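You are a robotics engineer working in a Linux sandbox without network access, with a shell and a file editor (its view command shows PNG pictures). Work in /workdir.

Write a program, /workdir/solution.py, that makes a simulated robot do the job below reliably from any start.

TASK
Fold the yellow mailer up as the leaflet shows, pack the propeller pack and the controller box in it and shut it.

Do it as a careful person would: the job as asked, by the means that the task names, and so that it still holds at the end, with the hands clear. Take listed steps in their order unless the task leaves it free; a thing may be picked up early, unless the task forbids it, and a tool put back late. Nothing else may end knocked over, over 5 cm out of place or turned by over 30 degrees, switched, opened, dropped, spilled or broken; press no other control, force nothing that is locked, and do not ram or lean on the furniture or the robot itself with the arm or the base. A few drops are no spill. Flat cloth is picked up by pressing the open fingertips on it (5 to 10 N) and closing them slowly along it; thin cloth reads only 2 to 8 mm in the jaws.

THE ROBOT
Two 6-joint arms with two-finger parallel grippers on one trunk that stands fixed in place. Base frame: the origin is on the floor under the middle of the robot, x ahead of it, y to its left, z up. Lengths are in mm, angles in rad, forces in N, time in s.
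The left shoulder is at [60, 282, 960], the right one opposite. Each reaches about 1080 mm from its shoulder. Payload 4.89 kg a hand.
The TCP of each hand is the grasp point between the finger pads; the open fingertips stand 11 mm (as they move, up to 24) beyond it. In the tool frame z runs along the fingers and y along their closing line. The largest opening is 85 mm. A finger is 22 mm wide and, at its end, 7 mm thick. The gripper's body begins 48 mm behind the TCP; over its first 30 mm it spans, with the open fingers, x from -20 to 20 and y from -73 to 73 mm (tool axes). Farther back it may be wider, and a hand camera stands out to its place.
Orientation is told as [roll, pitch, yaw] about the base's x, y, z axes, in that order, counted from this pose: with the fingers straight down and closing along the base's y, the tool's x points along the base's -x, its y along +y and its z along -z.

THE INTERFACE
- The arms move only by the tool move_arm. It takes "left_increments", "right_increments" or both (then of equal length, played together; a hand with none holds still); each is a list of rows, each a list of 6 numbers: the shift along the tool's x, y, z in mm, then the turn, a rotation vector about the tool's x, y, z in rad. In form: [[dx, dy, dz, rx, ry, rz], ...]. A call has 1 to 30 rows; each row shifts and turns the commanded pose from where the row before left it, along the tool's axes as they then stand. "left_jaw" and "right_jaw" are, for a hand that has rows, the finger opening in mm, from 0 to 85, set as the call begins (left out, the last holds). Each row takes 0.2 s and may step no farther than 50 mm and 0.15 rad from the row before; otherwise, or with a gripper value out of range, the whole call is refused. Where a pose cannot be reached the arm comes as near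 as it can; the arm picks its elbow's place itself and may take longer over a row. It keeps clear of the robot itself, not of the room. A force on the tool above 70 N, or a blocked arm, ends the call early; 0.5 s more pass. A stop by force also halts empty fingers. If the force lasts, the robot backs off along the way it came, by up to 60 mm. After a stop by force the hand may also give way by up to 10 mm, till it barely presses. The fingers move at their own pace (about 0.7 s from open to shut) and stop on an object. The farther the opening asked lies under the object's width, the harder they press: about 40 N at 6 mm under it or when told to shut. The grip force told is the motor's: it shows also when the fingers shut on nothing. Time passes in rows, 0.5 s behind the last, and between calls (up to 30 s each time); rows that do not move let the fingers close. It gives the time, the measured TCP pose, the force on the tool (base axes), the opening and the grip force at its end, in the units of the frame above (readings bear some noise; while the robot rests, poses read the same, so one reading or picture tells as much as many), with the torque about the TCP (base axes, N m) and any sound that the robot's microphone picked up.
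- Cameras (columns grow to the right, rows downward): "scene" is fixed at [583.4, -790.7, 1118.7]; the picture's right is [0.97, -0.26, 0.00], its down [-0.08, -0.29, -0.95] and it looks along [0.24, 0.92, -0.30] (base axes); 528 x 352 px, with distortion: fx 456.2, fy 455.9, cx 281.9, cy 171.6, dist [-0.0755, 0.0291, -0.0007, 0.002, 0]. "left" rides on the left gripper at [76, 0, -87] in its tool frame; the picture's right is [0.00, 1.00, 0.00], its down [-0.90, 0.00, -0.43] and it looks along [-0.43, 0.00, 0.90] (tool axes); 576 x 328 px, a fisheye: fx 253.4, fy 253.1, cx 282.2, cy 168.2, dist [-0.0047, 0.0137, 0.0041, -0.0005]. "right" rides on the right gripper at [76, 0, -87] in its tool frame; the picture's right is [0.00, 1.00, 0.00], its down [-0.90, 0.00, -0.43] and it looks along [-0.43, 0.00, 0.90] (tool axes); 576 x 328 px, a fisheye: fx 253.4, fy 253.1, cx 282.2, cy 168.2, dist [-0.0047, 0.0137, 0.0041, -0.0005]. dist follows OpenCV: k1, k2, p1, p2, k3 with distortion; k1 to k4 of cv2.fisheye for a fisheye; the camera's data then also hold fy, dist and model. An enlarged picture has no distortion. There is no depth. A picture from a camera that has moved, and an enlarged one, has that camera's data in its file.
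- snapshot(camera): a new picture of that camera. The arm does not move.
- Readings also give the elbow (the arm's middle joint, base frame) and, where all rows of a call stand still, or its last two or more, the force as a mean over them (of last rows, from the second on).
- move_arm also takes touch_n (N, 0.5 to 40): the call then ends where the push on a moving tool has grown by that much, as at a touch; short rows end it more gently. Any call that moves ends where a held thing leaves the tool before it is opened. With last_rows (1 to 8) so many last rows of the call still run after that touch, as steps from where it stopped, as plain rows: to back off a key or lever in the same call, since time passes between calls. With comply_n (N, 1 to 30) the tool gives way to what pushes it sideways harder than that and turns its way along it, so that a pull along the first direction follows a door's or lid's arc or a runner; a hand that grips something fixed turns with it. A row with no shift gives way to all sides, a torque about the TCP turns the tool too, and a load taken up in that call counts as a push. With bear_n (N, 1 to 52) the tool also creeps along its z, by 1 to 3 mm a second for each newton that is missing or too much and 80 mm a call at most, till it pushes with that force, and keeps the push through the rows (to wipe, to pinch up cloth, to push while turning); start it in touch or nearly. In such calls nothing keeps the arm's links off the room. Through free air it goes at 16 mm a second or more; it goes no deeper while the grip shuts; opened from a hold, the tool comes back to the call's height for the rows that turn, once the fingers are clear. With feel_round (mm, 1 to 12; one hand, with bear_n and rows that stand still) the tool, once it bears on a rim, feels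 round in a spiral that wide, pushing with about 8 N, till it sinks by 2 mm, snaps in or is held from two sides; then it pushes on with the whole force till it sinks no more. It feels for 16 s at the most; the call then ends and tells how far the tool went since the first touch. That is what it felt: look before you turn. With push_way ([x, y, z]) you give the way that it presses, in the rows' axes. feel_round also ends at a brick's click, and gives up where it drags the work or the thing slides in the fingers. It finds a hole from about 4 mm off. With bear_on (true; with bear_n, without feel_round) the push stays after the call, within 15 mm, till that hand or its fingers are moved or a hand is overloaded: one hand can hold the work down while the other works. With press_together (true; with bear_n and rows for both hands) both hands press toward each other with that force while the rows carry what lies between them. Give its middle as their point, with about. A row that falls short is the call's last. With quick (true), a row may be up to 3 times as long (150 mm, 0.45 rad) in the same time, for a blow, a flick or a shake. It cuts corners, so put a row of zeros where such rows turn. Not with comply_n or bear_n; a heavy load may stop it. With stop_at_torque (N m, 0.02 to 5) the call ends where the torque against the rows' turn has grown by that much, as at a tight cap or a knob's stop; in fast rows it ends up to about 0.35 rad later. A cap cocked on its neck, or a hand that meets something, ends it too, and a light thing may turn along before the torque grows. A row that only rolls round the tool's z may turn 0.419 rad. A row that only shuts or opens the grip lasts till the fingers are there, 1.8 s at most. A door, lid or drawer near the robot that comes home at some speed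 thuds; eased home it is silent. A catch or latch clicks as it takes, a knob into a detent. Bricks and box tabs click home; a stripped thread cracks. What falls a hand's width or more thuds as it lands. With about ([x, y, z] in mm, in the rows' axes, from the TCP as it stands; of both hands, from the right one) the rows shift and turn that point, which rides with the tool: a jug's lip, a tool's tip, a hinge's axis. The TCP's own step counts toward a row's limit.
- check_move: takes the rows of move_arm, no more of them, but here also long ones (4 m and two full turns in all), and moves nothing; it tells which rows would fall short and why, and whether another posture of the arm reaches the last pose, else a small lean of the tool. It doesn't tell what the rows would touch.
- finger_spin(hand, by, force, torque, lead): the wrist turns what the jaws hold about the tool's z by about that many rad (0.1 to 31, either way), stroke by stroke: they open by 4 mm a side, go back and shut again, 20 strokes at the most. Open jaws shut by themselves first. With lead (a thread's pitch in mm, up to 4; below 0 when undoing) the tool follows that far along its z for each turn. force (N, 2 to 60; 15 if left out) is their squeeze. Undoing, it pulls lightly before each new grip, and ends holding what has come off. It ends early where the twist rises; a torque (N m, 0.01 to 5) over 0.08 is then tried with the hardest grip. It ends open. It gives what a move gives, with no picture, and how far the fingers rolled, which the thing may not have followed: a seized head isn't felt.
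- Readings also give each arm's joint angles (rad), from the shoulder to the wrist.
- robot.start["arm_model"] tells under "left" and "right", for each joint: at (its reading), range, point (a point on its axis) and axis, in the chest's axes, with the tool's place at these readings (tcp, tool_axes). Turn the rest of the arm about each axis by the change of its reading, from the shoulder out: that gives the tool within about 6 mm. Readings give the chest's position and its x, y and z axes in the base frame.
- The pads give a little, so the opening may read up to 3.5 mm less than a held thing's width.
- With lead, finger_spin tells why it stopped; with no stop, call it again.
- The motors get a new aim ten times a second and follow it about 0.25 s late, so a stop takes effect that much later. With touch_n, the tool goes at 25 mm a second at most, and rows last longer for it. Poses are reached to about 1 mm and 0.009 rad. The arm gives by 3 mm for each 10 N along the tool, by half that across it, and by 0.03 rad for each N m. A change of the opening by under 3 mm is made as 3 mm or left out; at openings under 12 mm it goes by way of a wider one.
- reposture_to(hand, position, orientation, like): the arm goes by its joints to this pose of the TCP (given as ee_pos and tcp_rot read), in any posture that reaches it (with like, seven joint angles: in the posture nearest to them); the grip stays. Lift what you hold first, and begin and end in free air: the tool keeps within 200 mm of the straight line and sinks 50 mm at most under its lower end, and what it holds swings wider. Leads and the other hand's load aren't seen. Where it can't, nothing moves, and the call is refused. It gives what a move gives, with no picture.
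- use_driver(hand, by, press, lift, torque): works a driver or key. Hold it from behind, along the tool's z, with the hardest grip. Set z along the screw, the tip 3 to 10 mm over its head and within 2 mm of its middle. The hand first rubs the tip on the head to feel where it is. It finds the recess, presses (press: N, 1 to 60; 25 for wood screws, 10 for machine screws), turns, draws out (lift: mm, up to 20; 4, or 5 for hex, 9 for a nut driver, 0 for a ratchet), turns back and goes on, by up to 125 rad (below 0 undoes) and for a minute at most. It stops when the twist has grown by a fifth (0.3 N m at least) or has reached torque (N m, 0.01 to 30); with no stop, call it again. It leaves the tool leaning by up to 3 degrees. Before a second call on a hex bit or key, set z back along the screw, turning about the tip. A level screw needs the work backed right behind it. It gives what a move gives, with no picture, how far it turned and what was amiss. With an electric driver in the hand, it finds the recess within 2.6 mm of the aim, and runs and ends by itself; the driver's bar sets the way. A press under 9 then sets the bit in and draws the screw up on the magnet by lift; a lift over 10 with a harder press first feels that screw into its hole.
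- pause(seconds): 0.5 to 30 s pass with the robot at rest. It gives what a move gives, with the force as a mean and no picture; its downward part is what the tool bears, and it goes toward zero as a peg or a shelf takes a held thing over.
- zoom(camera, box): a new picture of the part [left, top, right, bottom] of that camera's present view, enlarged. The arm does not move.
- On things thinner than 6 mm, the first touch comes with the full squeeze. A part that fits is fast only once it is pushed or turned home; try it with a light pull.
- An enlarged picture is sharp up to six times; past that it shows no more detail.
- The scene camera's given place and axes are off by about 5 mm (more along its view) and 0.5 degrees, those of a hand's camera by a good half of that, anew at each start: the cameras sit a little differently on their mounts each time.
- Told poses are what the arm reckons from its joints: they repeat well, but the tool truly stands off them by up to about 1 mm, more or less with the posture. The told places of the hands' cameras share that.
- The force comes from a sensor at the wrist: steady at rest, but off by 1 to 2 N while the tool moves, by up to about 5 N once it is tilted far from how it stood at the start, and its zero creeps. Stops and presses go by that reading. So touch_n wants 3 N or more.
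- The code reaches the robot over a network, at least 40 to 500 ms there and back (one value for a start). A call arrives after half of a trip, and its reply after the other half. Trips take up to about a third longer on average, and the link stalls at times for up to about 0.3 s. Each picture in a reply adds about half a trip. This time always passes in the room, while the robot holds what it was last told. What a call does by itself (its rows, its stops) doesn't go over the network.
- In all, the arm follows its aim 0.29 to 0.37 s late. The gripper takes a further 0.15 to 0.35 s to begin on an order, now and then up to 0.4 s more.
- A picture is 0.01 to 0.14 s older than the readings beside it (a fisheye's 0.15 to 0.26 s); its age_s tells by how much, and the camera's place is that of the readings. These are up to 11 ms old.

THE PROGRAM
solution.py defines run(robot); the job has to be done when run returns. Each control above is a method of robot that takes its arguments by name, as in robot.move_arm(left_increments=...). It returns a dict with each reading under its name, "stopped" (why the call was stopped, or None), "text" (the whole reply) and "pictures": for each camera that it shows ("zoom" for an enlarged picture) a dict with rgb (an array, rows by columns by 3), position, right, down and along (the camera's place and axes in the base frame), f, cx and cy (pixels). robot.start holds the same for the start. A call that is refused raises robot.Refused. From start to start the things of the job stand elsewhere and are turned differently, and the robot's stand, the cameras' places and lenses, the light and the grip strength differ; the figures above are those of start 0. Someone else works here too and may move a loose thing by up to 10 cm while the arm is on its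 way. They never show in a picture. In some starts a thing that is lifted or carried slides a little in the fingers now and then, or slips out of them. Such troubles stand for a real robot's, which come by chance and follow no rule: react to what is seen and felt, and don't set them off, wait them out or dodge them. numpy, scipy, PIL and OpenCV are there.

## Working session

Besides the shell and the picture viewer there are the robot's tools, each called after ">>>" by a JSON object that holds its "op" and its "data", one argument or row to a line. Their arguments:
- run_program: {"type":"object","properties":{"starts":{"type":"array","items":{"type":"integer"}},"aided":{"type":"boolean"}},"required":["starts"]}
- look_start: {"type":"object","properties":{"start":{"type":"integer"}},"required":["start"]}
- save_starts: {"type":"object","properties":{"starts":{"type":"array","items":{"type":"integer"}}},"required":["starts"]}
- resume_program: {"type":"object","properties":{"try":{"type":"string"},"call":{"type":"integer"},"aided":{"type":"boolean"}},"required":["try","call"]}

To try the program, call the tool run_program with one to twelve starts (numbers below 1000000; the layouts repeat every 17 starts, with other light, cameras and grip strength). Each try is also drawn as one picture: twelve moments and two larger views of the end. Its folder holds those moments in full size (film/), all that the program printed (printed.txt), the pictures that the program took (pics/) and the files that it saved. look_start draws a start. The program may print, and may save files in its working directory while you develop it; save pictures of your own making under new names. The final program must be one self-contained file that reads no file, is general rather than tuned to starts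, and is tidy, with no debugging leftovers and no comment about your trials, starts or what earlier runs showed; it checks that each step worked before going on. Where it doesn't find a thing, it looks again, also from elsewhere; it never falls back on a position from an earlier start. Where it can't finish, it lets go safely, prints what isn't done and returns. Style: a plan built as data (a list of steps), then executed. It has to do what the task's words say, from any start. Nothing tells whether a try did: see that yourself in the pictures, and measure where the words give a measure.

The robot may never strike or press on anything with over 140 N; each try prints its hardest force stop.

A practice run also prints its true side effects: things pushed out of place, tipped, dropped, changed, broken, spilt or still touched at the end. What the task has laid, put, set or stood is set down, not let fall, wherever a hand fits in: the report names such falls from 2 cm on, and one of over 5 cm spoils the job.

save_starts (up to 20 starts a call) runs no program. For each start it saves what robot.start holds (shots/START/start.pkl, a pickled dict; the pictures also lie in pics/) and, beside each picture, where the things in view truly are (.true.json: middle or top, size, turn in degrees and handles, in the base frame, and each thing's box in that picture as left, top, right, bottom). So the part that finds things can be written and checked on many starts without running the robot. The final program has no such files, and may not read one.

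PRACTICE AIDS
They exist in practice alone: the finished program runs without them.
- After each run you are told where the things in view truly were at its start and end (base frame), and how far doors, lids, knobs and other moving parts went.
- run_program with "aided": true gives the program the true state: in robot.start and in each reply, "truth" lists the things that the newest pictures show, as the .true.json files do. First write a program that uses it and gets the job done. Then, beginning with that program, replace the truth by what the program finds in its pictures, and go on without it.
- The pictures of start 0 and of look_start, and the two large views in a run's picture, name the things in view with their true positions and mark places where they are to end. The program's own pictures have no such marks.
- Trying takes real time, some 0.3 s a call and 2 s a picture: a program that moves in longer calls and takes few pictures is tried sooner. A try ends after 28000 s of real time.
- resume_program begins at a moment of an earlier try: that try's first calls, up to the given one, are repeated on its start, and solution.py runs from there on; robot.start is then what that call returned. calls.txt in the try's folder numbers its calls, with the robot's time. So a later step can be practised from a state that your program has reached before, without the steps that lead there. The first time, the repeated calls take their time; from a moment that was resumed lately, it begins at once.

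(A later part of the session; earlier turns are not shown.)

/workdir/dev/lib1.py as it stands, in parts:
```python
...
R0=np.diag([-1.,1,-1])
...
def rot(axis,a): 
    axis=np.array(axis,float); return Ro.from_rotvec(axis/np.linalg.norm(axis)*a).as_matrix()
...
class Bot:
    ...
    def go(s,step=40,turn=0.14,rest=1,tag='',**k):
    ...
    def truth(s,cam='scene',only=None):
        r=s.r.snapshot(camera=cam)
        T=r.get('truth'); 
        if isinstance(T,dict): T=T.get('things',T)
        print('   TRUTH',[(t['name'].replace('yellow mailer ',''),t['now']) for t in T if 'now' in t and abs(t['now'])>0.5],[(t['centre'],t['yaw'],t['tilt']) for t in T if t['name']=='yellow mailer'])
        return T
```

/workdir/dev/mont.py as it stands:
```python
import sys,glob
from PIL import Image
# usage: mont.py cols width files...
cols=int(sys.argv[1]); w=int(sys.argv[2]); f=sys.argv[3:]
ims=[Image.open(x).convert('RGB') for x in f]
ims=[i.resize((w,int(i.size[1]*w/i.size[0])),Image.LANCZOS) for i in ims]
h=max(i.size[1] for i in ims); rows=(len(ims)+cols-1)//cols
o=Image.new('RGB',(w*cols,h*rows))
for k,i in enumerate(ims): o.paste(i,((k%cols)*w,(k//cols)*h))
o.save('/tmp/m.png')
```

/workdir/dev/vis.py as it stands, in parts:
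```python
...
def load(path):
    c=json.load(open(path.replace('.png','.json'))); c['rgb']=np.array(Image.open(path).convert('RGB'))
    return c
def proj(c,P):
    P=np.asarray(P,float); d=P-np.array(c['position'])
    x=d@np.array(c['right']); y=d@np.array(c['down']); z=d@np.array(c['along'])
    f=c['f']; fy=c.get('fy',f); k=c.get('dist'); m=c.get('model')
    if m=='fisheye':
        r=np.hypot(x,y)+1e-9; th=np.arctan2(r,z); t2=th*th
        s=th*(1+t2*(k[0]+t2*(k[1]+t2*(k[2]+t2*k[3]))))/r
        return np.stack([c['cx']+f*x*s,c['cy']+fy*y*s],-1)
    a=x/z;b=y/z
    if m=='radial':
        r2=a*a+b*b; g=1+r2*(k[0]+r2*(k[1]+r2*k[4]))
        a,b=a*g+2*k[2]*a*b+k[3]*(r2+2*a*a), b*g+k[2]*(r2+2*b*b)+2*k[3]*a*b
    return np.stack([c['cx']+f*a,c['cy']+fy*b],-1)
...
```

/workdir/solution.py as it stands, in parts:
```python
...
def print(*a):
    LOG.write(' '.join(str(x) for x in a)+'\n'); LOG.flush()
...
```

```bash
cd /workdir; d=$(ls -d runs/*/ | tail -1); grep -v "right err" ${d}log.txt | grep -v '^back\|^135'
```

```text
 t 58.1 []
 t 59.5 []
   TRUTH [('front wall', 66.1)] [([801.0, -53.0, 751.0], -2.0, 0)]
   TRUTH [('front wall', 129.1)] [([802.0, -55.0, 751.0], -1.0, 0)]
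   TRUTH [('front wall', 76.5)] [([802.0, -55.0, 751.0], -1.0, 0)]
   TRUTH [('front wall', 76.6)] [([802.0, -55.0, 751.0], -1.0, 0)]
   TRUTH [('front wall', 76.8)] [([802.0, -55.0, 751.0], -1.0, 0)]
   TRUTH [('front wall', 76.8)] [([802.0, -56.0, 751.0], -1.0, 0)]
   TRUTH [('front wall', 76.8)] [([802.0, -56.0, 751.0], -1.0, 0)]
 t 170.8 []
 t 172.8 []
    left err [ -1.4  -5.  -21.1] pos [769.9 -18.4 907.4] F [-0.7, 0.8, -0.1] None w 0.0
 t 174.8 []
    left err [ -1.8  -4.4 -22.4] pos [799.4 -27.4 877.6] F [-0.6, 0.4, -0.5] None w 85.3
 t 176.6 []
    left err [ -2.   -4.8 -16.9] pos [799.2 -27.8 763.1] F [-1.6, 4.2, 10.3] None w 86.0
 t 178.1 ['stopped in row 3 (left hand): the force on the tool changed by as much as was asked; the commanded pose now li']
    left err [-2.  -4.9 13.4] pos [799.2 -27.9 763.4] F [-2.1, 1.3, 2.8] None w 85.7
 t 179.8 []
    left err [-0.4  0.   3.8] pos [798.8 -27.9 763.2] F [-1.0, 3.2, 10.2] [-0.82, 3.39, 9.88] w 86.0
   TRUTH [('front wall', 76.8)] [([802.0, -56.0, 751.0], -1.0, 0)]
drag t 184.0 []
    left err [ 0.6 -0.5  3.8] pos [739.8 -28.4 763.2] F [2.8, 1.0, 6.7] None w 86.0
   TRUTH [('front wall', 76.5)] [([752.0, -57.0, 751.0], -2.0, 0)]
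turn t 187.8 []
    left err [-1.4 -1.3  3.7] pos [737.8 -29.2 763.1] F [-2.9, -0.7, 8.9] None w 86.0
   TRUTH [('front wall', 76.4)] [([752.0, -56.0, 751.0], -2.0, 0)]
```

```bash
cd /workdir; cat > dev/maps.py <<'E'
import sys; sys.path.insert(0,'dev')
from vis import *
tiles=[]
for i in range(17):
    s=0.3
    ys=np.arange(750,-750,-1/s); xs=np.arange(1350,450,-1/s)
    Yg,Xg=np.meshgrid(ys,xs); P=np.stack([Xg,Yg,np.full_like(Xg,751)],-1)
    out=np.zeros(Xg.shape+(3,),np.uint8); best=np.full(Xg.shape,-1e9)
    for cam in ['scene','left','right']:
        c=load(f'shots/{i}/pics/000_{cam}.png'); q=proj(c,P).astype(np.float32)
        im=cv2.remap(c['rgb'],q[...,0],q[...,1],cv2.INTER_LINEAR)
        d=P-np.array(c['position']); 
        ok=(q[...,0]>2)&(q[...,0]<c['rgb'].shape[1]-2)&(q[...,1]>2)&(q[...,1]<c['rgb'].shape[0]-2)&(d@np.array(c['along'])>0)
        sc=np.where(ok,-np.linalg.norm(d,axis=-1)-(im.max(-1)<60)*2000,-1e9)
        if cam!='scene': sc=np.where(q[...,1]>205,sc-2000,sc)
        m=sc>best; out[m]=im[m]; best[m]=sc[m]
    for x in (600,800,1000,1200):
        for y in range(-600,601,200): cv2.circle(out,(int((750-y)*s),int((1350-x)*s)),2 if y else 3,(255,0,0),-1)
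    cv2.putText(out,str(i),(5,20),0,0.7,(255,0,255),2)
    tiles.append(out)
tiles+= [tiles[0]*0]*3
Image.fromarray(np.vstack([np.hstack(tiles[r*4:r*4+4]) for r in range(5)])).save('/tmp/m.png')
E
python3 dev/maps.py
```

```text
(no output)
```

View /tmp/m.png

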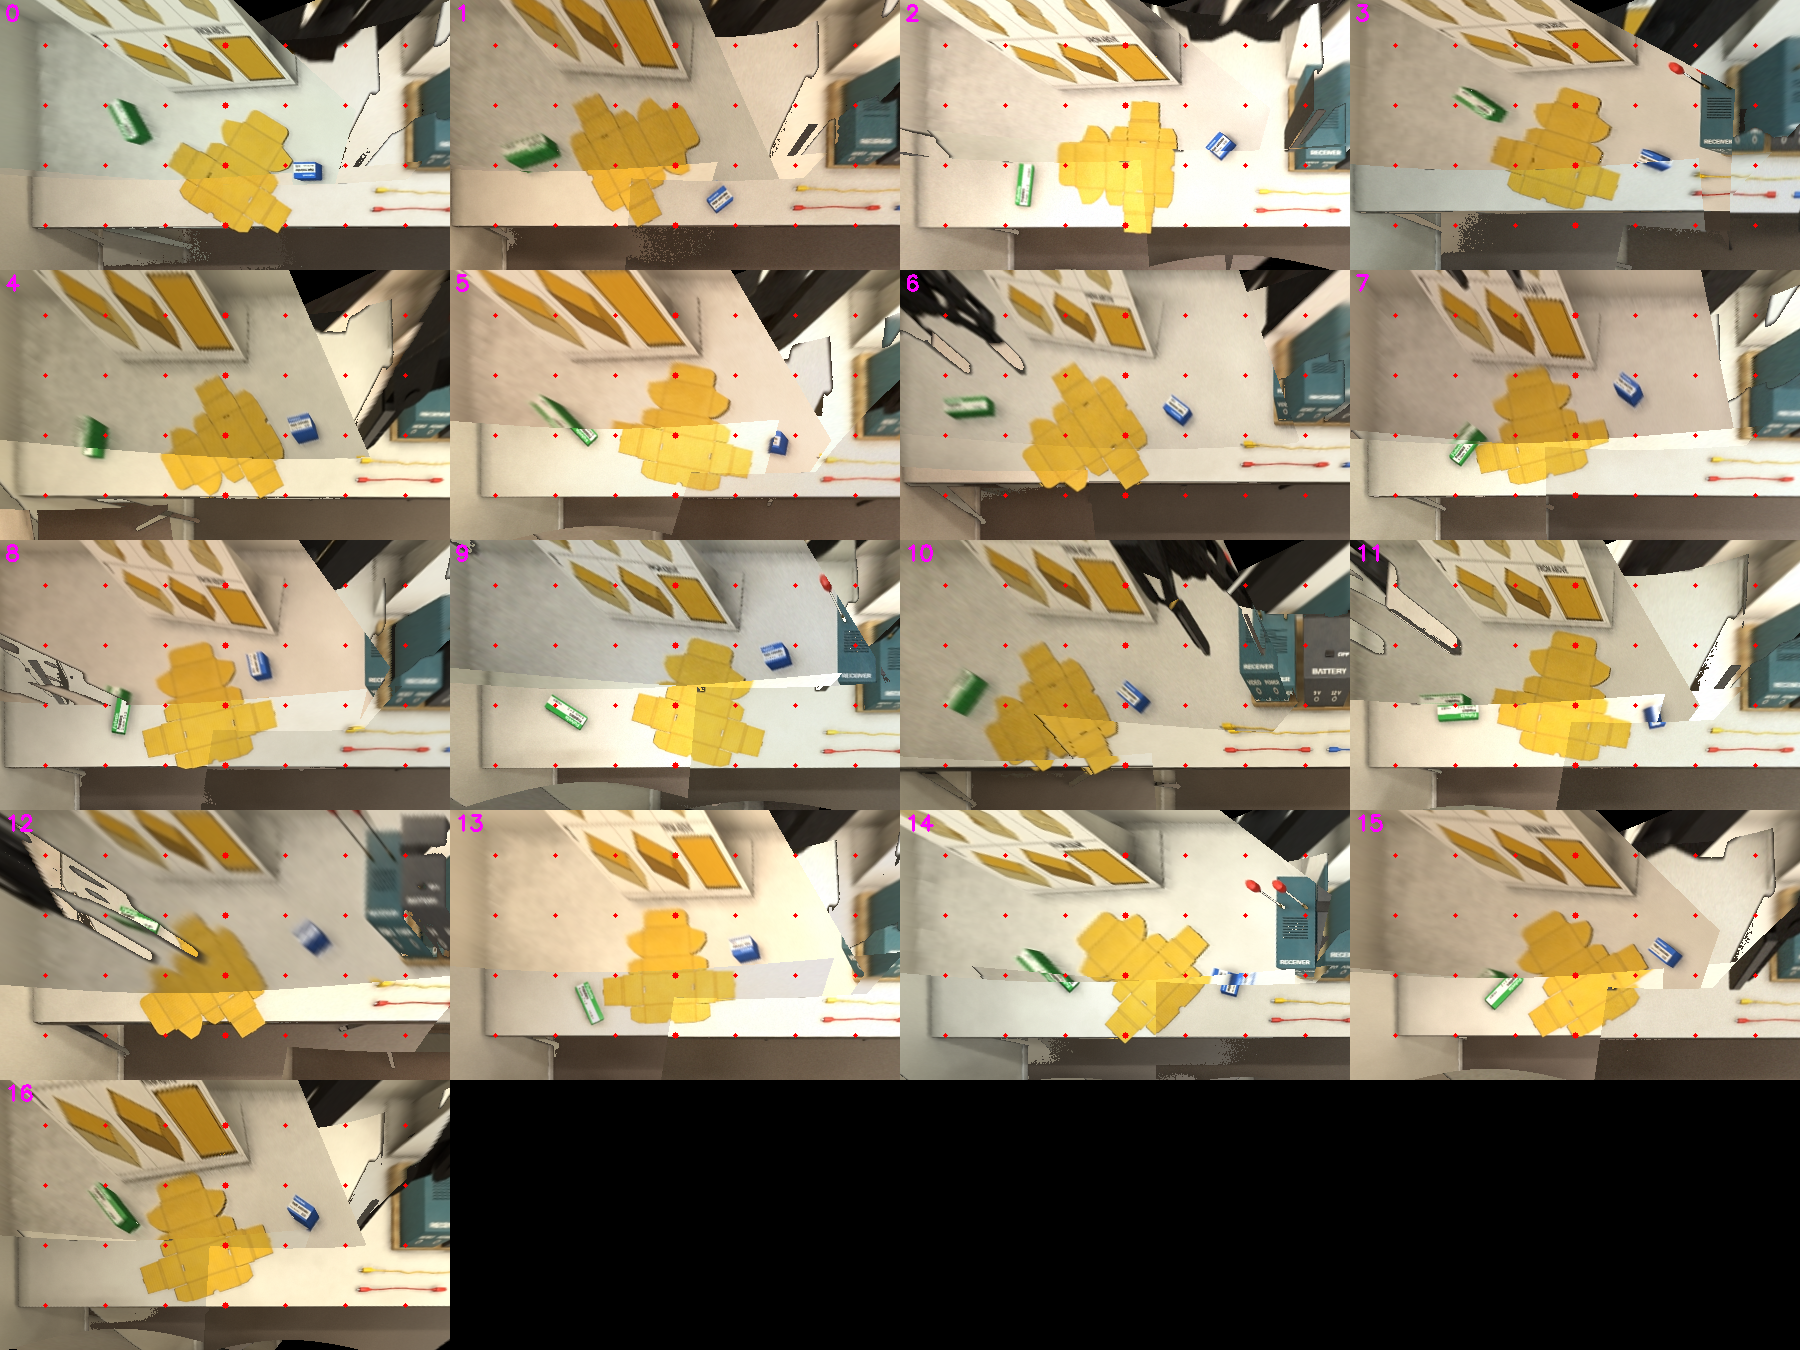

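```bash
cd /workdir; cat dev/lib1.py > solution.py; cat >> solution.py <<'E'
def run(robot):
    b=Bot(robot)
    def box():
        T=b.truth(); m=[t for t in T if t['name']=='yellow mailer'][0]
        return np.array([m['centre'][0],m['centre'][1],750.]),rot(Z,m['yaw']*D)
    o,B=box()
    W=lambda u,v,z:o+B@np.array([u,v,z],float)
    tip=lambda p,R:(p-24*R[:,2],R)
    RV=R0
    b.go(left=[tip(W(-120,0,60),RV)],right=[tip(W(120,0,60),RV)],left_jaw=0,right_jaw=0)
    for N in (2,5,10):
        o,B=box()
        b.go(left=[tip(W(-120,0,10),RV)],right=[tip(W(120,0,10),RV)])
        b.go(left=[tip(W(-120,0,3-N),RV)],right=[tip(W(120,0,3-N),RV)],step=3,rest=2)
        o=o-X*30
        b.go(left=[tip(W(-120,0,3-N),RV)],right=[tip(W(120,0,3-N),RV)],step=4,rest=0,tag='drag30')
        b.truth()
        B0=B; L=[];Rr=[]
        for a in range(1,11):
            B=rot(Z,a*2*D)@B0; L.append(tip(W(-120,0,3-N),RV)); Rr.append(tip(W(120,0,3-N),RV))
        b.go(left=L,right=Rr,rest=0,tag='turn20'); b.truth()
        o=o+X*30; B=B0
        b.go(left=[tip(W(-120,0,3-N),RV)],right=[tip(W(120,0,3-N),RV)],step=10,rest=0,tag='back')
        b.go(left=[tip(W(-120,0,15),RV)],right=[tip(W(120,0,15),RV)])
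    b.truth()
E
```

```text
(no output)
```

>>> {"op": "run_program", "data": {
  "starts": [11],
  "aided": true
}}

```text
start 11: the program ran to its end; ended at 44 s after 30 calls; force stops 0; side effects: none; picture: runs/010_start11/film.png
truly, at the start (base frame, mm): yellow mailer middle [746.0, 37.0, 751.0], turned -102.0 degrees; propeller pack middle [776.0, 390.0, 758.0], turned 93.0 degrees; yellow mailer inside top [750.0, 36.0, 753.0], turned -102.0 degrees; controller box middle [761.0, -263.0, 759.0], turned -169.0 degrees; yellow mailer left front ear middle [688.0, 158.0, 751.0], turned to -0.0 degrees (shut 90.0, open 0.0); yellow mailer left inner wall middle [784.0, 222.0, 751.0], turned to -0.0 degrees (shut 90.0, open 0.0); yellow mailer left wall top middle [777.0, 189.0, 751.0], turned to -0.0 degrees (shut 90.0, open 0.0); yellow mailer right front ear middle [645.0, -52.0, 751.0], turned to -0.0 degrees (shut 90.0, open 0.0); yellow mailer left outer wall middle [770.0, 154.0, 751.0], turned to -0.0 degrees (shut 90.0, open 0.0); yellow mailer right inner wall middle [709.0, -148.0, 751.0], turned to -0.0 degrees (shut 90.0, open 0.0); yellow mailer right wall top middle [715.0, -115.0, 751.0], turned to -0.0 degrees (shut 90.0, open 0.0); yellow mailer right outer wall middle [722.0, -81.0, 751.0], turned to -0.0 degrees (shut 90.0, open 0.0); yellow mailer front wall middle [665.0, 53.0, 751.0], turned to 0.0 degrees (shut 90.0, open 0.0); yellow mailer left back ear middle [848.0, 126.0, 751.0], turned to 0.0 degrees (shut 90.0, open 0.0); yellow mailer right back ear middle [805.0, -85.0, 751.0], turned to 0.0 degrees (shut 90.0, open 0.0)
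truly, at the end (base frame, mm): yellow mailer middle [720.0, 42.0, 752.0], turned -94.0 degrees; propeller pack middle [776.0, 390.0, 758.0], turned 93.0 degrees; yellow mailer inside top [724.0, 42.0, 753.0], turned -94.0 degrees; controller box middle [761.0, -263.0, 759.0], turned -169.0 degrees; yellow mailer right outer wall middle [713.0, -77.0, 751.0], turned to -0.0 degrees (shut 90.0, open 0.0); yellow mailer left outer wall middle [727.0, 162.0, 751.0], turned to -0.0 degrees (shut 90.0, open 0.0); yellow mailer right wall top middle [711.0, -112.0, 752.0], turned to 0.2 degrees (shut 90.0, open 0.0); yellow mailer left wall top middle [730.0, 197.0, 752.0], turned to 0.2 degrees (shut 90.0, open 0.0); yellow mailer right inner wall middle [708.0, -146.0, 752.0], turned to -0.0 degrees (shut 90.0, open 0.0); yellow mailer left inner wall middle [732.0, 231.0, 752.0], turned to 0.0 degrees (shut 90.0, open 0.0); yellow mailer left back ear middle [808.0, 145.0, 752.0], turned to 0.1 degrees (shut 90.0, open 0.0); yellow mailer right back ear middle [795.0, -70.0, 752.0], turned to 0.0 degrees (shut 90.0, open 0.0); yellow mailer right front ear middle [632.0, -60.0, 752.0], turned to 0.0 degrees (shut 90.0, open 0.0); yellow mailer left front ear middle [645.0, 155.0, 752.0], turned to 0.0 degrees (shut 90.0, open 0.0); yellow mailer back wall middle [803.0, 37.0, 752.0], turned to 0.0 degrees (shut 90.0, open 0.0); yellow mailer front wall middle [638.0, 47.0, 752.0], turned to 0.0 degrees (shut 90.0, open 0.0)
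truly, parts that move: yellow mailer left front ear turns from 90 (shut) to 0 (open) degrees: -0 at the start, -0 to -0 on the way, 0 at the end; yellow mailer left inner wall turns from 90 (shut) to 0 (open) degrees: -0 at the start, -0 to -0 on the way, 0 at the end; yellow mailer left wall top turns from 90 (shut) to 0 (open) degrees: -0 at the start, -0 to 0.2 on the way, 0.2 at the end; yellow mailer right front ear turns from 90 (shut) to 0 (open) degrees: -0 at the start, -0 to -0 on the way, 0 at the end; yellow mailer left outer wall turns from 90 (shut) to 0 (open) degrees: -0 at the start, -0 to -0 on the way, -0 at the end; yellow mailer right inner wall turns from 90 (shut) to 0 (open) degrees: -0 at the start, -0 to -0 on the way, -0 at the end; yellow mailer right wall top turns from 90 (shut) to 0 (open) degrees: -0 at the start, -0 to 0.2 on the way, 0.2 at the end; yellow mailer right outer wall turns from 90 (shut) to 0 (open) degrees: -0 at the start, -0 to -0 on the way, -0 at the end
```

```bash
cd /workdir; d=$(ls -d runs/*/ | tail -1); grep -A2 "drag\|turn\|TRUTH" ${d}log.txt | grep -v "^ t \|^--" | cut -c1-120
```

```text
   TRUTH [] [([746.0, 37.0, 751.0], -102.0, 0)]
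    left err [ 0.2 -0.3 -0.5] pos [771.1 154.1 833.5] F [-0.3, 0.0, -0.1] None w 0.0
   TRUTH [] [([746.0, 37.0, 751.0], -102.0, 0)]
    left err [ 0.1 -0.2  0.1] pos [771.  154.2 784.1] F [0.3, 0.3, -0.2] None w 0.0
drag30 t 9.2 []
    left err [ 0.2 -0.5  2.2] pos [741.1 153.9 777.2] F [1.6, -0.8, 3.0] None w 0.0
    right err [-0.4  0.3  0.8] pos [690.7 -80.1 775.8] F [1.5, 0.3, 2.4] None w 0.0
   TRUTH [] [([720.0, 37.0, 751.0], -101.0, 0)]
turn20 t 12.5 []
    left err [-0.1 -0.5  2. ] pos [699.2 155.3 777. ] F [2.4, -1.1, 4.9] None w 0.0
    right err [-1.1  0.8  1. ] pos [731.6 -81.  776. ] F [-2.1, 0.4, 3.1] None w 0.0
   TRUTH [] [([716.0, 37.0, 751.0], -88.0, 0)]
back t 15.3 []
    left err [-1.  -0.6  2.1] pos [769.9 153.8 777.1] F [-3.1, -0.3, 5.6] None w 0.0
   TRUTH [] [([734.0, 40.0, 752.0], -98.0, 0)]
    left err [-0.  -0.3 -0.2] pos [750.7 158.5 783.8] F [0.7, -0.3, 0.6] None w 0.0
drag30 t 22.7 []
    left err [ 1.1 -0.2  5.1] pos [721.8 158.6 777.1] F [4.0, 1.0, 9.1] None w 0.0
    right err [1.2 0.4 3.9] pos [688.5 -78.4 775.9] F [3.1, 0.4, 6.4] None w 0.0
   TRUTH [] [([708.0, 40.0, 751.0], -98.0, 0)]
turn20 t 25.9 []
    left err [ 1.4 -0.4  5. ] pos [680.5 157.  777. ] F [5.1, -0.5, 8.5] None w 0.0
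    right err [-1.4  0.8  3.8] pos [727.5 -76.6 775.8] F [-4.6, 0.0, 8.0] None w 0.0
   TRUTH [] [([707.0, 41.0, 751.0], -84.0, 0)]
back t 28.7 []
    left err [-1.4 -0.6  5.3] pos [749.3 158.2 777.3] F [-6.1, -0.5, 11.2] None w 0.0
   TRUTH [] [([725.0, 41.0, 752.0], -95.0, 0)]
    left err [-0.3 -0.   0.8] pos [735.2 160.5 784.8] F [0.6, 0.0, 0.3] None w 0.0
drag30 t 36.6 []
    left err [3.8 0.1 9.8] pos [709.3 160.6 776.8] F [7.9, 2.0, 16.7] None w 0.0
    right err [3.  0.5 8.9] pos [687.5 -78.  775.9] F [6.8, -2.0, 15.4] None w 0.0
   TRUTH [] [([702.0, 41.0, 751.0], -95.0, 0)]
turn20 t 39.8 []
    left err [ 3.8 -0.3  9.9] pos [667.7 156.6 776.9] F [8.0, 0.9, 17.3] None w 0.0
    right err [-2.2  1.1  8.6] pos [723.9 -73.8 775.6] F [-9.2, -1.5, 18.8] None w 0.0
   TRUTH [] [([701.0, 44.0, 751.0], -82.0, 0)]
back t 42.6 []
    left err [-3.3 -1.1  9.9] pos [732.2 159.4 776.9] F [-10.0, -1.7, 20.6] None w 0.0
   TRUTH [] [([720.0, 42.0, 752.0], -94.0, 0)]
```

```bash
cd /workdir
mkdir -p src; cat > src/a_head.py <<'E'
"""Fold a roll-end mailer, pack two small boxes in it and shut it, with two hands.

The mailer's frame has its origin on the table under the middle of its floor,
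u to the right, v toward the lid and z up.  Lengths are in mm, angles in degrees.
"""
import cv2
import numpy as np
from scipy import ndimage, optimize
from scipy.spatial.transform import Rotation

X, Y, Z = np.eye(3)
TABLE = 750.0
HAND = {-1: "left", 1: "right"}     # a side of the mailer and the hand that works there
STIFFNESS = 2.4                     # N for each mm that a hand is sent into something


class Failed(Exception):
    """A step could not be done."""


def vec(*parts):
    return np.array(parts, float)


def unit(a):
    return a / np.linalg.norm(a)


def sin(a):
    return np.sin(np.radians(a))


def cos(a):
    return np.cos(np.radians(a))


def rot(axis, angle):
    return Rotation.from_rotvec(unit(np.asarray(axis, float)) * np.radians(angle)).as_matrix()


def wrap(angle, period=360):
    return (angle + period / 2) % period - period / 2


def span(first, last, step):
    """Evenly spaced values from first to last, no farther apart than step."""
    return np.linspace(first, last, int(np.ceil(abs(last - first) / step)) + 1)


class Frame:
    """A place and a turn on the table."""

    def __init__(self, x, y, yaw):
        self.origin, self.yaw, self.axes = vec(x, y, TABLE), yaw, rot(Z, yaw)

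    def world(self, points):
        return self.origin + np.asarray(points, float) @ self.axes.T

    def local(self, points):
        return (np.asarray(points, float) - self.origin) @ self.axes

    def pose(self, tip, axes, jaw=0):
        """The TCP pose that puts the point between the fingertips at tip."""
        axes = self.axes @ axes
        return self.world(tip) - finger_length(jaw) * axes[:, 2], axes


ROOM = Frame(0, 0, -90)             # the axes of a mailer whose lid points away from the robot


E
cat > src/b_arms.py <<'E'
# ---------------------------------------------------------------- the hands

def finger_length(jaw):
    """How far the fingertips stand beyond the TCP at this opening."""
    return np.sqrt(57.1 ** 2 - (jaw / 2 - 5.4) ** 2) - 33.0


def lean(to_u=0, to_v=0, camera=(0, -1)):
    """Tool axes for fingers that point down from a wrist leaning so far toward u and v."""
    z = -unit(vec(np.tan(np.radians(to_u)), np.tan(np.radians(to_v)), 1))
    x = vec(*camera, 0)
    x = unit(x - z * (x @ z))
    return np.column_stack([x, np.cross(z, x), z])


def between(start, way, step, turn):
    """The poses along a list of poses, no farther apart than step and turn."""
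    poses = []
    for end in way:
        shift = end[0] - start[0]
        spin = Rotation.from_matrix(start[1].T @ end[1]).as_rotvec()
        n = int(max(1, np.ceil(np.linalg.norm(shift) / step), np.ceil(np.degrees(np.linalg.norm(spin)) / turn)))
        poses += [(start[0] + shift * i / n, start[1] @ Rotation.from_rotvec(spin * i / n).as_matrix())
                  for i in range(1, n + 1)]
        start = end
    return poses


class Arms:
    """Moves the hands through lists of poses, and keeps track of the commanded ones."""

    def __init__(self, robot):
        self.robot, self.reading = robot, robot.start
        self.aim = {side: self.measured(side) for side in HAND}
        self.jaw = {side: self.read(side, "grip_width") for side in HAND}
        self.adrift = set()

    def read(self, side, name):
        return self.reading[f"{HAND[side]}_{name}"]

    def measured(self, side):
        axes = Rotation.from_euler("xyz", self.read(side, "tcp_rot")).as_matrix() @ np.diag([-1.0, 1, -1])
        return vec(*self.read(side, "ee_pos")), axes

    def tip(self, side):
        place, axes = self.measured(side)
        return place + finger_length(self.jaw[side]) * axes[:, 2]

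    def rows(self, side, poses):
        rows, (place, axes) = [], self.aim[side]
        for new_place, new_axes in poses:
            spin = Rotation.from_matrix(axes.T @ new_axes).as_rotvec()
            rows.append([float(x) for x in (*(axes.T @ (new_place - place)), *spin)])
            place, axes = new_place, new_axes
        return rows

    def move(self, ways, jaws=None, step=40, turn=8, rest=0, **options):
        """Play the hands' ways together; tells why the move was stopped, if it was."""
        paths = {side: between(self.aim[side], way, step, turn) or [self.aim[side]] for side, way in ways.items()}
        count = max(map(len, paths.values())) + rest
        for side, jaw in (jaws or {}).items():
            self.jaw[side] = options[HAND[side] + "_jaw"] = float(jaw)
        for first in range(0, count, 30):
            parts = {side: (path + path[-1:] * count)[first:min(first + 30, count)] for side, path in paths.items()}
            rows = {HAND[side] + "_increments": self.rows(side, part) for side, part in parts.items()}
            self.reading = self.robot.move_arm(**rows, **options)
            stopped = self.reading["stopped"]
            for side, part in parts.items():
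                self.aim[side] = self.measured(side) if stopped else part[-1]
            if stopped:
                self.adrift |= set(parts)
                return stopped
        return None

    def go(self, side, *way, jaw=None, **options):
        """Move one hand; being stopped on the way is a failure."""
        stopped = self.move({side: way}, None if jaw is None else {side: jaw}, **options)
        if stopped:
            raise Failed(f"the {HAND[side]} hand was {stopped}")

    def shifted(self, side, shift):
        return self.aim[side][0] + shift, self.aim[side][1]

    def touch(self, side, shift, force=4):
        """Go on by up to shift till the hand meets something; tells whether it did."""
        return bool(self.move({side: [self.shifted(side, shift)]}, step=3, touch_n=force))

    def wait(self, seconds):
        self.reading = self.robot.pause(seconds=seconds)


E
cat > src/e_job.py <<'E'
# ---------------------------------------------------------------- the job

class Job:
    def __init__(self, robot):
        self.robot, self.arms = robot, Arms(robot)
        self.box = None

    def at(self, tip, axes, jaw=0):
        return self.box.pose(tip, axes, jaw)

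    def hover(self, side, tip, axes, jaw=0, height=130):
        """Rise, cross over at a safe height and come down to tip."""
        arms = self.arms
        over = self.at((tip[0], tip[1], max(height, tip[2])), axes, jaw)
        rise = max(0, TABLE + height - arms.tip(side)[2])
        arms.go(side, arms.shifted(side, rise * Z), over, self.at(tip, axes, jaw), jaw=jaw)

    def press(self, side, u, v, axes, force=35, height=130):
        """Hold the card down with shut fingertips."""
        arms = self.arms
        self.hover(side, (u, v, 16), axes, height=height)
        if not arms.touch(side, -22 * Z):
            raise Failed("felt no card to hold down")
        arms.go(side, arms.shifted(side, -force / STIFFNESS * Z), step=5)

    def lift_edge(self, side, edge, radius, force, angle):
        """Raise a flat panel by friction: push on its edge toward its crease and follow the arc."""
        arms, out = self.arms, side * self.box.axes[:, 0]
        self.hover(side, (edge[0] + side * 17, edge[1], 8), lean())
        if not arms.touch(side, -14 * Z):
            raise Failed("felt no table beside the card")
        arms.go(side, arms.shifted(side, 0.2 * Z))
        if not arms.touch(side, -20 * out, 5):
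            raise Failed("felt no edge of the card")
        place, axes = arms.aim[side]
        crease, radius = place - radius * out, radius - force / STIFFNESS
        arms.go(side, *[(crease + radius * (cos(a) * out + sin(a) * Z), axes) for a in span(0, angle, 4)], rest=3)
        arms.go(side, arms.shifted(side, 35 * out + 5 * Z))

    def align(self):
        arms = self.arms
        goal = Frame(self.edge + 82, 40, -90)
        for _ in range(9):
            box = self.look()
            turn, shift = wrap(goal.yaw - box.yaw), goal.origin - box.origin
            if abs(turn) < 3 and abs(shift[0]) < 5 and abs(shift[1]) < 20:
                return
            turn = np.clip(1.35 * turn, -50, 50)
            shift = 1.15 * shift
            ways = {side: [Frame(*(box.origin + shift * t)[:2], -90 + turn * (t - 0.5)).pose(
                (side * 100, 0, 1), lean(side * 12, -12)) for t in span(0, 1, 1 / (3 + abs(turn) / 4 + np.linalg.norm(shift) / 8))]
                for side in HAND}
            arms.move({side: [(way[0][0] + h * Z, way[0][1]) for h in (80, 12)] for side, way in ways.items()}, {-1: 0, 1: 0})
            arms.move({side: way[:1] for side, way in ways.items()}, step=4)
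            arms.move(ways, rest=1)
            arms.move({side: [arms.shifted(side, 80 * Z)] for side in HAND})
        raise Failed("the blank does not follow the hands")

    def front_wall(self):
        arms = self.arms
        self.press(1, 35, 28, lean(15, 20))
        axes = lean(-15, -40)
        def arc(a, r=50, off=9):
            return self.at((-35, -51.5 - r * cos(a) - off * sin(a), 1.5 + r * sin(a) - off * cos(a)), axes)
        self.hover(-1, (-35, -135, -22), axes)
        arms.go(-1, self.at((-35, -108, -22), axes), *[arc(a, 54) for a in span(-10, 30, 8)], *[arc(a) for a in span(35, 158, 6)], step=10)
        self.debug()
        arms.wait(10)
        arms.go(-1, *[arc(a) for a in span(150, 60, 15)])
        self.debug()

    def back_wall(self):
        arms = self.arms
        self.hover(-1, (-220, 0, 130), lean())
        self.press(1, 20, 160, lean(25, -25), height=100)
        self.lift_edge(-1, (-129.5, 173), 52, 12, 55)
        self.debug()
        self.press(1, 30, 0, lean(30, -12), height=100)
        axes = lean(-50, 0)
        def arc(a, u=-112, r=122, off=10):
            return self.at((u, 51.5 + r * cos(a) + off * sin(a), 1.5 + r * sin(a) - off * cos(a)), axes)
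        self.hover(-1, (-150, 173, 7), axes, height=60)
        arms.go(-1, self.at((-112, 173, 7), axes), step=10)
        self.debug()
        arms.go(-1, *[arc(a) for a in span(8, 45, 4)])
        self.debug()
        arms.go(-1, *[arc(a) for a in span(45, 85, 4)])
        self.debug()
        arms.go(-1, *[arc(a) for a in span(85, 35, 10)])
        self.debug()


E
cat > dev/harness.py <<'E'
# ================================================================ dev harness
import pickle, time
np.set_printoptions(precision=1, suppress=True, linewidth=200)
LOG = open('log.txt', 'w')
def log(*a):
    LOG.write(' '.join(str(x) for x in a) + '\n'); LOG.flush()
PIV = {'left outer wall': (-88.3, 0), 'right outer wall': (88.3, 0), 'front wall': (0, -51.5), 'back wall': (0, 51.5)}
class Spy:
    def __init__(s, r, n): s.r = r; s.start = r.start; s.Refused = r.Refused; s.n = n
    def __getattr__(s, name):
        def f(**k):
            r = getattr(s.r, name)(**k); s.n += 1
            extra = [l[:150] for l in r['text'].split('\n') if not l.startswith(('t:', 'left_', 'right_', 'chest')) and 'joints allow' not in l and 'changed by as much' not in l]
            if name in ('move_arm', 'pause'):
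                hs = ''.join(h[0].upper() for h in ('left', 'right') if h + '_increments' in k)
                log(f"  #{s.n} {r['t']} {hs}{' touch' if 'touch_n' in k else ''} FL {r['left_force']} w{r['left_grip_width']} FR {r['right_force']} w{r['right_grip_width']}", *extra)
            return r
        return f
def short(n): return ''.join(w[0] for w in n.replace('yellow mailer ', '').split()).upper() if n != 'yellow mailer lid' else 'LID'
class Dev(Job):
    def truth(self, r):
        T = {t['name']: t for t in r.get('truth') or []}
        m = T.get('yellow mailer')
        log('    TRUTH', ' '.join(f"{short(n)}={t['now']:.0f}" for n, t in T.items() if 'now' in t and abs(t['now']) > 0.7), m and (m['centre'], m['yaw'], m['tilt']))
        return T
    def debug(self, cam='scene', size=0.17):
        p = self.robot.start['pictures']['scene'] if 'scene' in self.robot.start['pictures'] else pickle.loads(SCENE)
        d = self.box.world((0, 20, 60)) - p['position']; z = d @ p['along']
        cx, cy = p['cx'] + p['f'] * (d @ p['right']) / z, p['cy'] + p['f'] * (d @ p['down']) / z
        h = p['f'] * size * 1000 / z
        r = self.robot.zoom(camera='scene', box=[int(max(0, cx - h * 1.3)), int(max(0, cy - h * .87)), int(min(528, cx + h * 1.3)), int(min(352, cy + h * .87))])
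        self.T = self.truth(r)
        log('    tips', [self.box.local(self.arms.tip(s)) for s in HAND])
    def true_box(self):
        T = self.truth(self.robot.snapshot(camera='scene'))
        m = T['yellow mailer']; self.T = T
        self.box = Frame(*m['centre'][:2], m['yaw'])
        return self.box
    def save(self, name):
        st = {k: v for k, v in self.__dict__.items() if k not in ('robot', 'arms', 'T', 'eyes')}
        pickle.dump((self.robot.n, st, {k: v for k, v in self.arms.__dict__.items() if k not in ('robot', 'reading')}), open(f'state_{name}.pkl', 'wb'))
        log(f'SAVED {name} at call {self.robot.n}')
def run(robot):
    n, st, ar = pickle.loads(STATE) if STATE else (0, {}, {})
    job = Dev(Spy(robot, n)); job.__dict__.update(st); job.arms.__dict__.update(ar)
    try:
        script(job)
    except Failed as e:
        log('FAILED', e); job.debug()
E
cat > dev/mk.py <<'E'
"""mk.py START [TRY STATE] < script : builds a dev solution.py"""
import sys,glob,pickle
start=int(sys.argv[1])
src=''.join(open(f).read() for f in sorted(glob.glob('src/*.py')))
p=dict(pickle.load(open(f'shots/{start}/start.pkl','rb'))['pictures']['scene']); p.pop('rgb')
state=b''
if len(sys.argv)>2:
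    state=open(glob.glob(f'runs/{sys.argv[2]}*/state_{sys.argv[3]}.pkl')[0],'rb').read()
    import re,pickletools
    print('resume call',[a for o,a,_ in pickletools.genops(state) if o.name.startswith('BININT')][0])
open('solution.py','w').write(src+open('dev/harness.py').read()+f'\nSCENE={pickle.dumps(p)!r}\nSTATE={state!r}\n'+sys.stdin.read())
E
cat > dev/last.sh <<'E'
#!/bin/bash
# last.sh [cols width] : log of the newest run + montage of its zooms
d=$(ls -d /workdir/runs/*/ | tail -1); echo $d; cat ${d}log.txt | cut -c1-260 | tail -${N:-70}; tail -5 ${d}printed.txt
python3 /workdir/dev/mont.py ${1:-3} ${2:-440} $(ls ${d}pics/*zoom.png | tail -${K:-12}) 2>/dev/null
E
chmod +x dev/last.sh
python3 dev/mk.py 11 <<'E'
def script(j):
    j.edge=600; j.look=j.true_box
    j.align(); del j.look; j.save('aligned')
    j.front_wall(); j.true_box(); j.save('front')
    j.back_wall(); j.save('back1')
E
```

```text
(no output)
```

>>> {"op": "run_program", "data": {
  "starts": [11],
  "aided": true
}}

```text
start 11: the program crashed; ended at 11 s after 6 calls; force stops 0; side effects: none; picture: runs/011_start11/film.png
truly, at the start (base frame, mm): yellow mailer middle [746.0, 37.0, 751.0], turned -102.0 degrees; propeller pack middle [776.0, 390.0, 758.0], turned 93.0 degrees; yellow mailer inside top [750.0, 36.0, 753.0], turned -102.0 degrees; controller box middle [761.0, -263.0, 759.0], turned -169.0 degrees; yellow mailer left front ear middle [688.0, 158.0, 751.0], turned to -0.0 degrees (shut 90.0, open 0.0); yellow mailer left inner wall middle [784.0, 222.0, 751.0], turned to -0.0 degrees (shut 90.0, open 0.0); yellow mailer left wall top middle [777.0, 189.0, 751.0], turned to -0.0 degrees (shut 90.0, open 0.0); yellow mailer right front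 ear middle [645.0, -52.0, 751.0], turned to -0.0 degrees (shut 90.0, open 0.0); yellow mailer left outer wall middle [770.0, 154.0, 751.0], turned to -0.0 degrees (shut 90.0, open 0.0); yellow mailer right inner wall middle [709.0, -148.0, 751.0], turned to -0.0 degrees (shut 90.0, open 0.0); yellow mailer right wall top middle [715.0, -115.0, 751.0], turned to -0.0 degrees (shut 90.0, open 0.0); yellow mailer right outer wall middle [722.0, -81.0, 751.0], turned to -0.0 degrees (shut 90.0, open 0.0); yellow mailer front wall middle [665.0, 53.0, 751.0], turned to 0.0 degrees (shut 90.0, open 0.0); yellow mailer left back ear middle [848.0, 126.0, 751.0], turned to 0.0 degrees (shut 90.0, open 0.0); yellow mailer right back ear middle [805.0, -85.0, 751.0], turned to 0.0 degrees (shut 90.0, open 0.0)
truly, at the end (base frame, mm): yellow mailer middle [682.0, 40.0, 752.0], turned -88.0 degrees; propeller pack middle [776.0, 390.0, 758.0], turned 93.0 degrees; yellow mailer inside top [686.0, 41.0, 753.0], turned -88.0 degrees; controller box middle [761.0, -263.0, 759.0], turned -169.0 degrees; yellow mailer right outer wall middle [685.0, -79.0, 752.0], turned to -0.0 degrees (shut 90.0, open 0.0); yellow mailer left outer wall middle [678.0, 160.0, 752.0], turned to -0.0 degrees (shut 90.0, open 0.0); yellow mailer right wall top middle [686.0, -114.0, 752.0], turned to 0.0 degrees (shut 90.0, open 0.0); yellow mailer left front ear middle [597.0, 146.0, 752.0], turned to 0.0 degrees (shut 90.0, open 0.0); yellow mailer left wall top middle [677.0, 195.0, 752.0], turned to 0.0 degrees (shut 90.0, open 0.0); yellow mailer right front ear middle [603.0, -69.0, 752.0], turned to 0.0 degrees (shut 90.0, open 0.0); yellow mailer right back ear middle [766.0, -65.0, 752.0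], turned to 0.0 degrees (shut 90.0, open 0.0); yellow mailer right inner wall middle [687.0, -148.0, 752.0], turned to 0.0 degrees (shut 90.0, open 0.0); yellow mailer left inner wall middle [676.0, 229.0, 752.0], turned to 0.0 degrees (shut 90.0, open 0.0); yellow mailer left back ear middle [760.0, 150.0, 752.0], turned to 0.0 degrees (shut 90.0, open 0.0); yellow mailer front wall middle [599.0, 38.0, 752.0], turned to 0.0 degrees (shut 90.0, open 0.0); yellow mailer back wall middle [765.0, 43.0, 752.0], turned to -0.0 degrees (shut 90.0, open 0.0)
truly, parts that move: yellow mailer left front ear turns from 90 (shut) to 0 (open) degrees: -0 at the start, -0 to -0 on the way, 0 at the end; yellow mailer left inner wall turns from 90 (shut) to 0 (open) degrees: -0 at the start, -0 to -0 on the way, 0 at the end; yellow mailer left wall top turns from 90 (shut) to 0 (open) degrees: -0 at the start, -0 to -0 on the way, 0 at the end; yellow mailer right front ear turns from 90 (shut) to 0 (open) degrees: -0 at the start, -0 to -0 on the way, 0 at the end; yellow mailer left outer wall turns from 90 (shut) to 0 (open) degrees: -0 at the start, -0 to -0 on the way, -0 at the end; yellow mailer right inner wall turns from 90 (shut) to 0 (open) degrees: -0 at the start, -0 to -0 on the way, 0 at the end; yellow mailer right wall top turns from 90 (shut) to 0 (open) degrees: -0 at the start, -0 to -0 on the way, 0 at the end; yellow mailer right outer wall turns from 90 (shut) to 0 (open) degrees: -0 at the start, -0 to -0 on the way, -0 at the end
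Traceback (most recent call last):
  File "solution.py", line 300, in run
    script(job)
    ~~~~~~^^^^^
  File "solution.py", line 308, in script
    j.align(); del j.look; j.save('aligned')
                           ~~~~~~^^^^^^^^^^^
  File "solution.py", line 294, in save
    pickle.dump((self.robot.n, st, {k: v for k, v in self.arms.__dict__.items() if k not in ('robot', 'reading')}), open(f'state_{name}.pkl', 'wb'))
    ~~~~~~~~~~~^^^^^^^^^^^^^^^^^^^^^^^^^^^^^^^^^^^^^^^^^^^^^^^^^^^^^^^^^^^^^^^^^^^^^^^^^^^^^^^^^^^^^^^^^^^^^^^^^^^^^^^^^^^^^^^^^^^^^^^^^^^^^^^^^^^^^
_pickle.PicklingError: Can't pickle <class '<run_path>.Frame'>: import of module '<run_path>' failed
```

```bash
cd /workdir; dev/last.sh
```

```text
/workdir/runs/011_start11/
    TRUTH  ([746.0, 37.0, 751.0], -102.0, 0)
  #2 3.4 LR FL [0.5, -0.5, 0.6] w0.0 FR [-0.8, 0.4, 0.7] w0.0
  #3 4.8 LR FL [-1.3, 0.6, 7.8] w0.0 FR [-1.1, 0.2, 7.1] w0.0
  #4 9.5 LR FL [4.5, 0.8, 7.9] w0.0 FR [1.5, -0.5, 6.3] w0.0
  #5 10.8 LR FL [0.8, -0.1, 0.0] w0.0 FR [-0.6, 0.3, 0.2] w0.0
    TRUTH  ([682.0, 40.0, 752.0], -88.0, 0)
                           ~~~~~~^^^^^^^^^^^
  File "solution.py", line 294, in save
    pickle.dump((self.robot.n, st, {k: v for k, v in self.arms.__dict__.items() if k not in ('robot', 'reading')}), open(f'state_{name}.pkl', 'wb'))
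    ~~~~~~~~~~~^^^^^^^^^^^^^^^^^^^^^^^^^^^^^^^^^^^^^^^^^^^^^^^^^^^^^^^^^^^^^^^^^^^^^^^^^^^^^^^^^^^^^^^^^^^^^^^^^^^^^^^^^^^^^^^^^^^^^^^^^^^^^^^^^^^^^
_pickle.PicklingError: Can't pickle <class '<run_path>.Frame'>: import of module '<run_path>' failedls: cannot access '/workdir/runs/011_start11/pics/*zoom.png': No such file or directory
```

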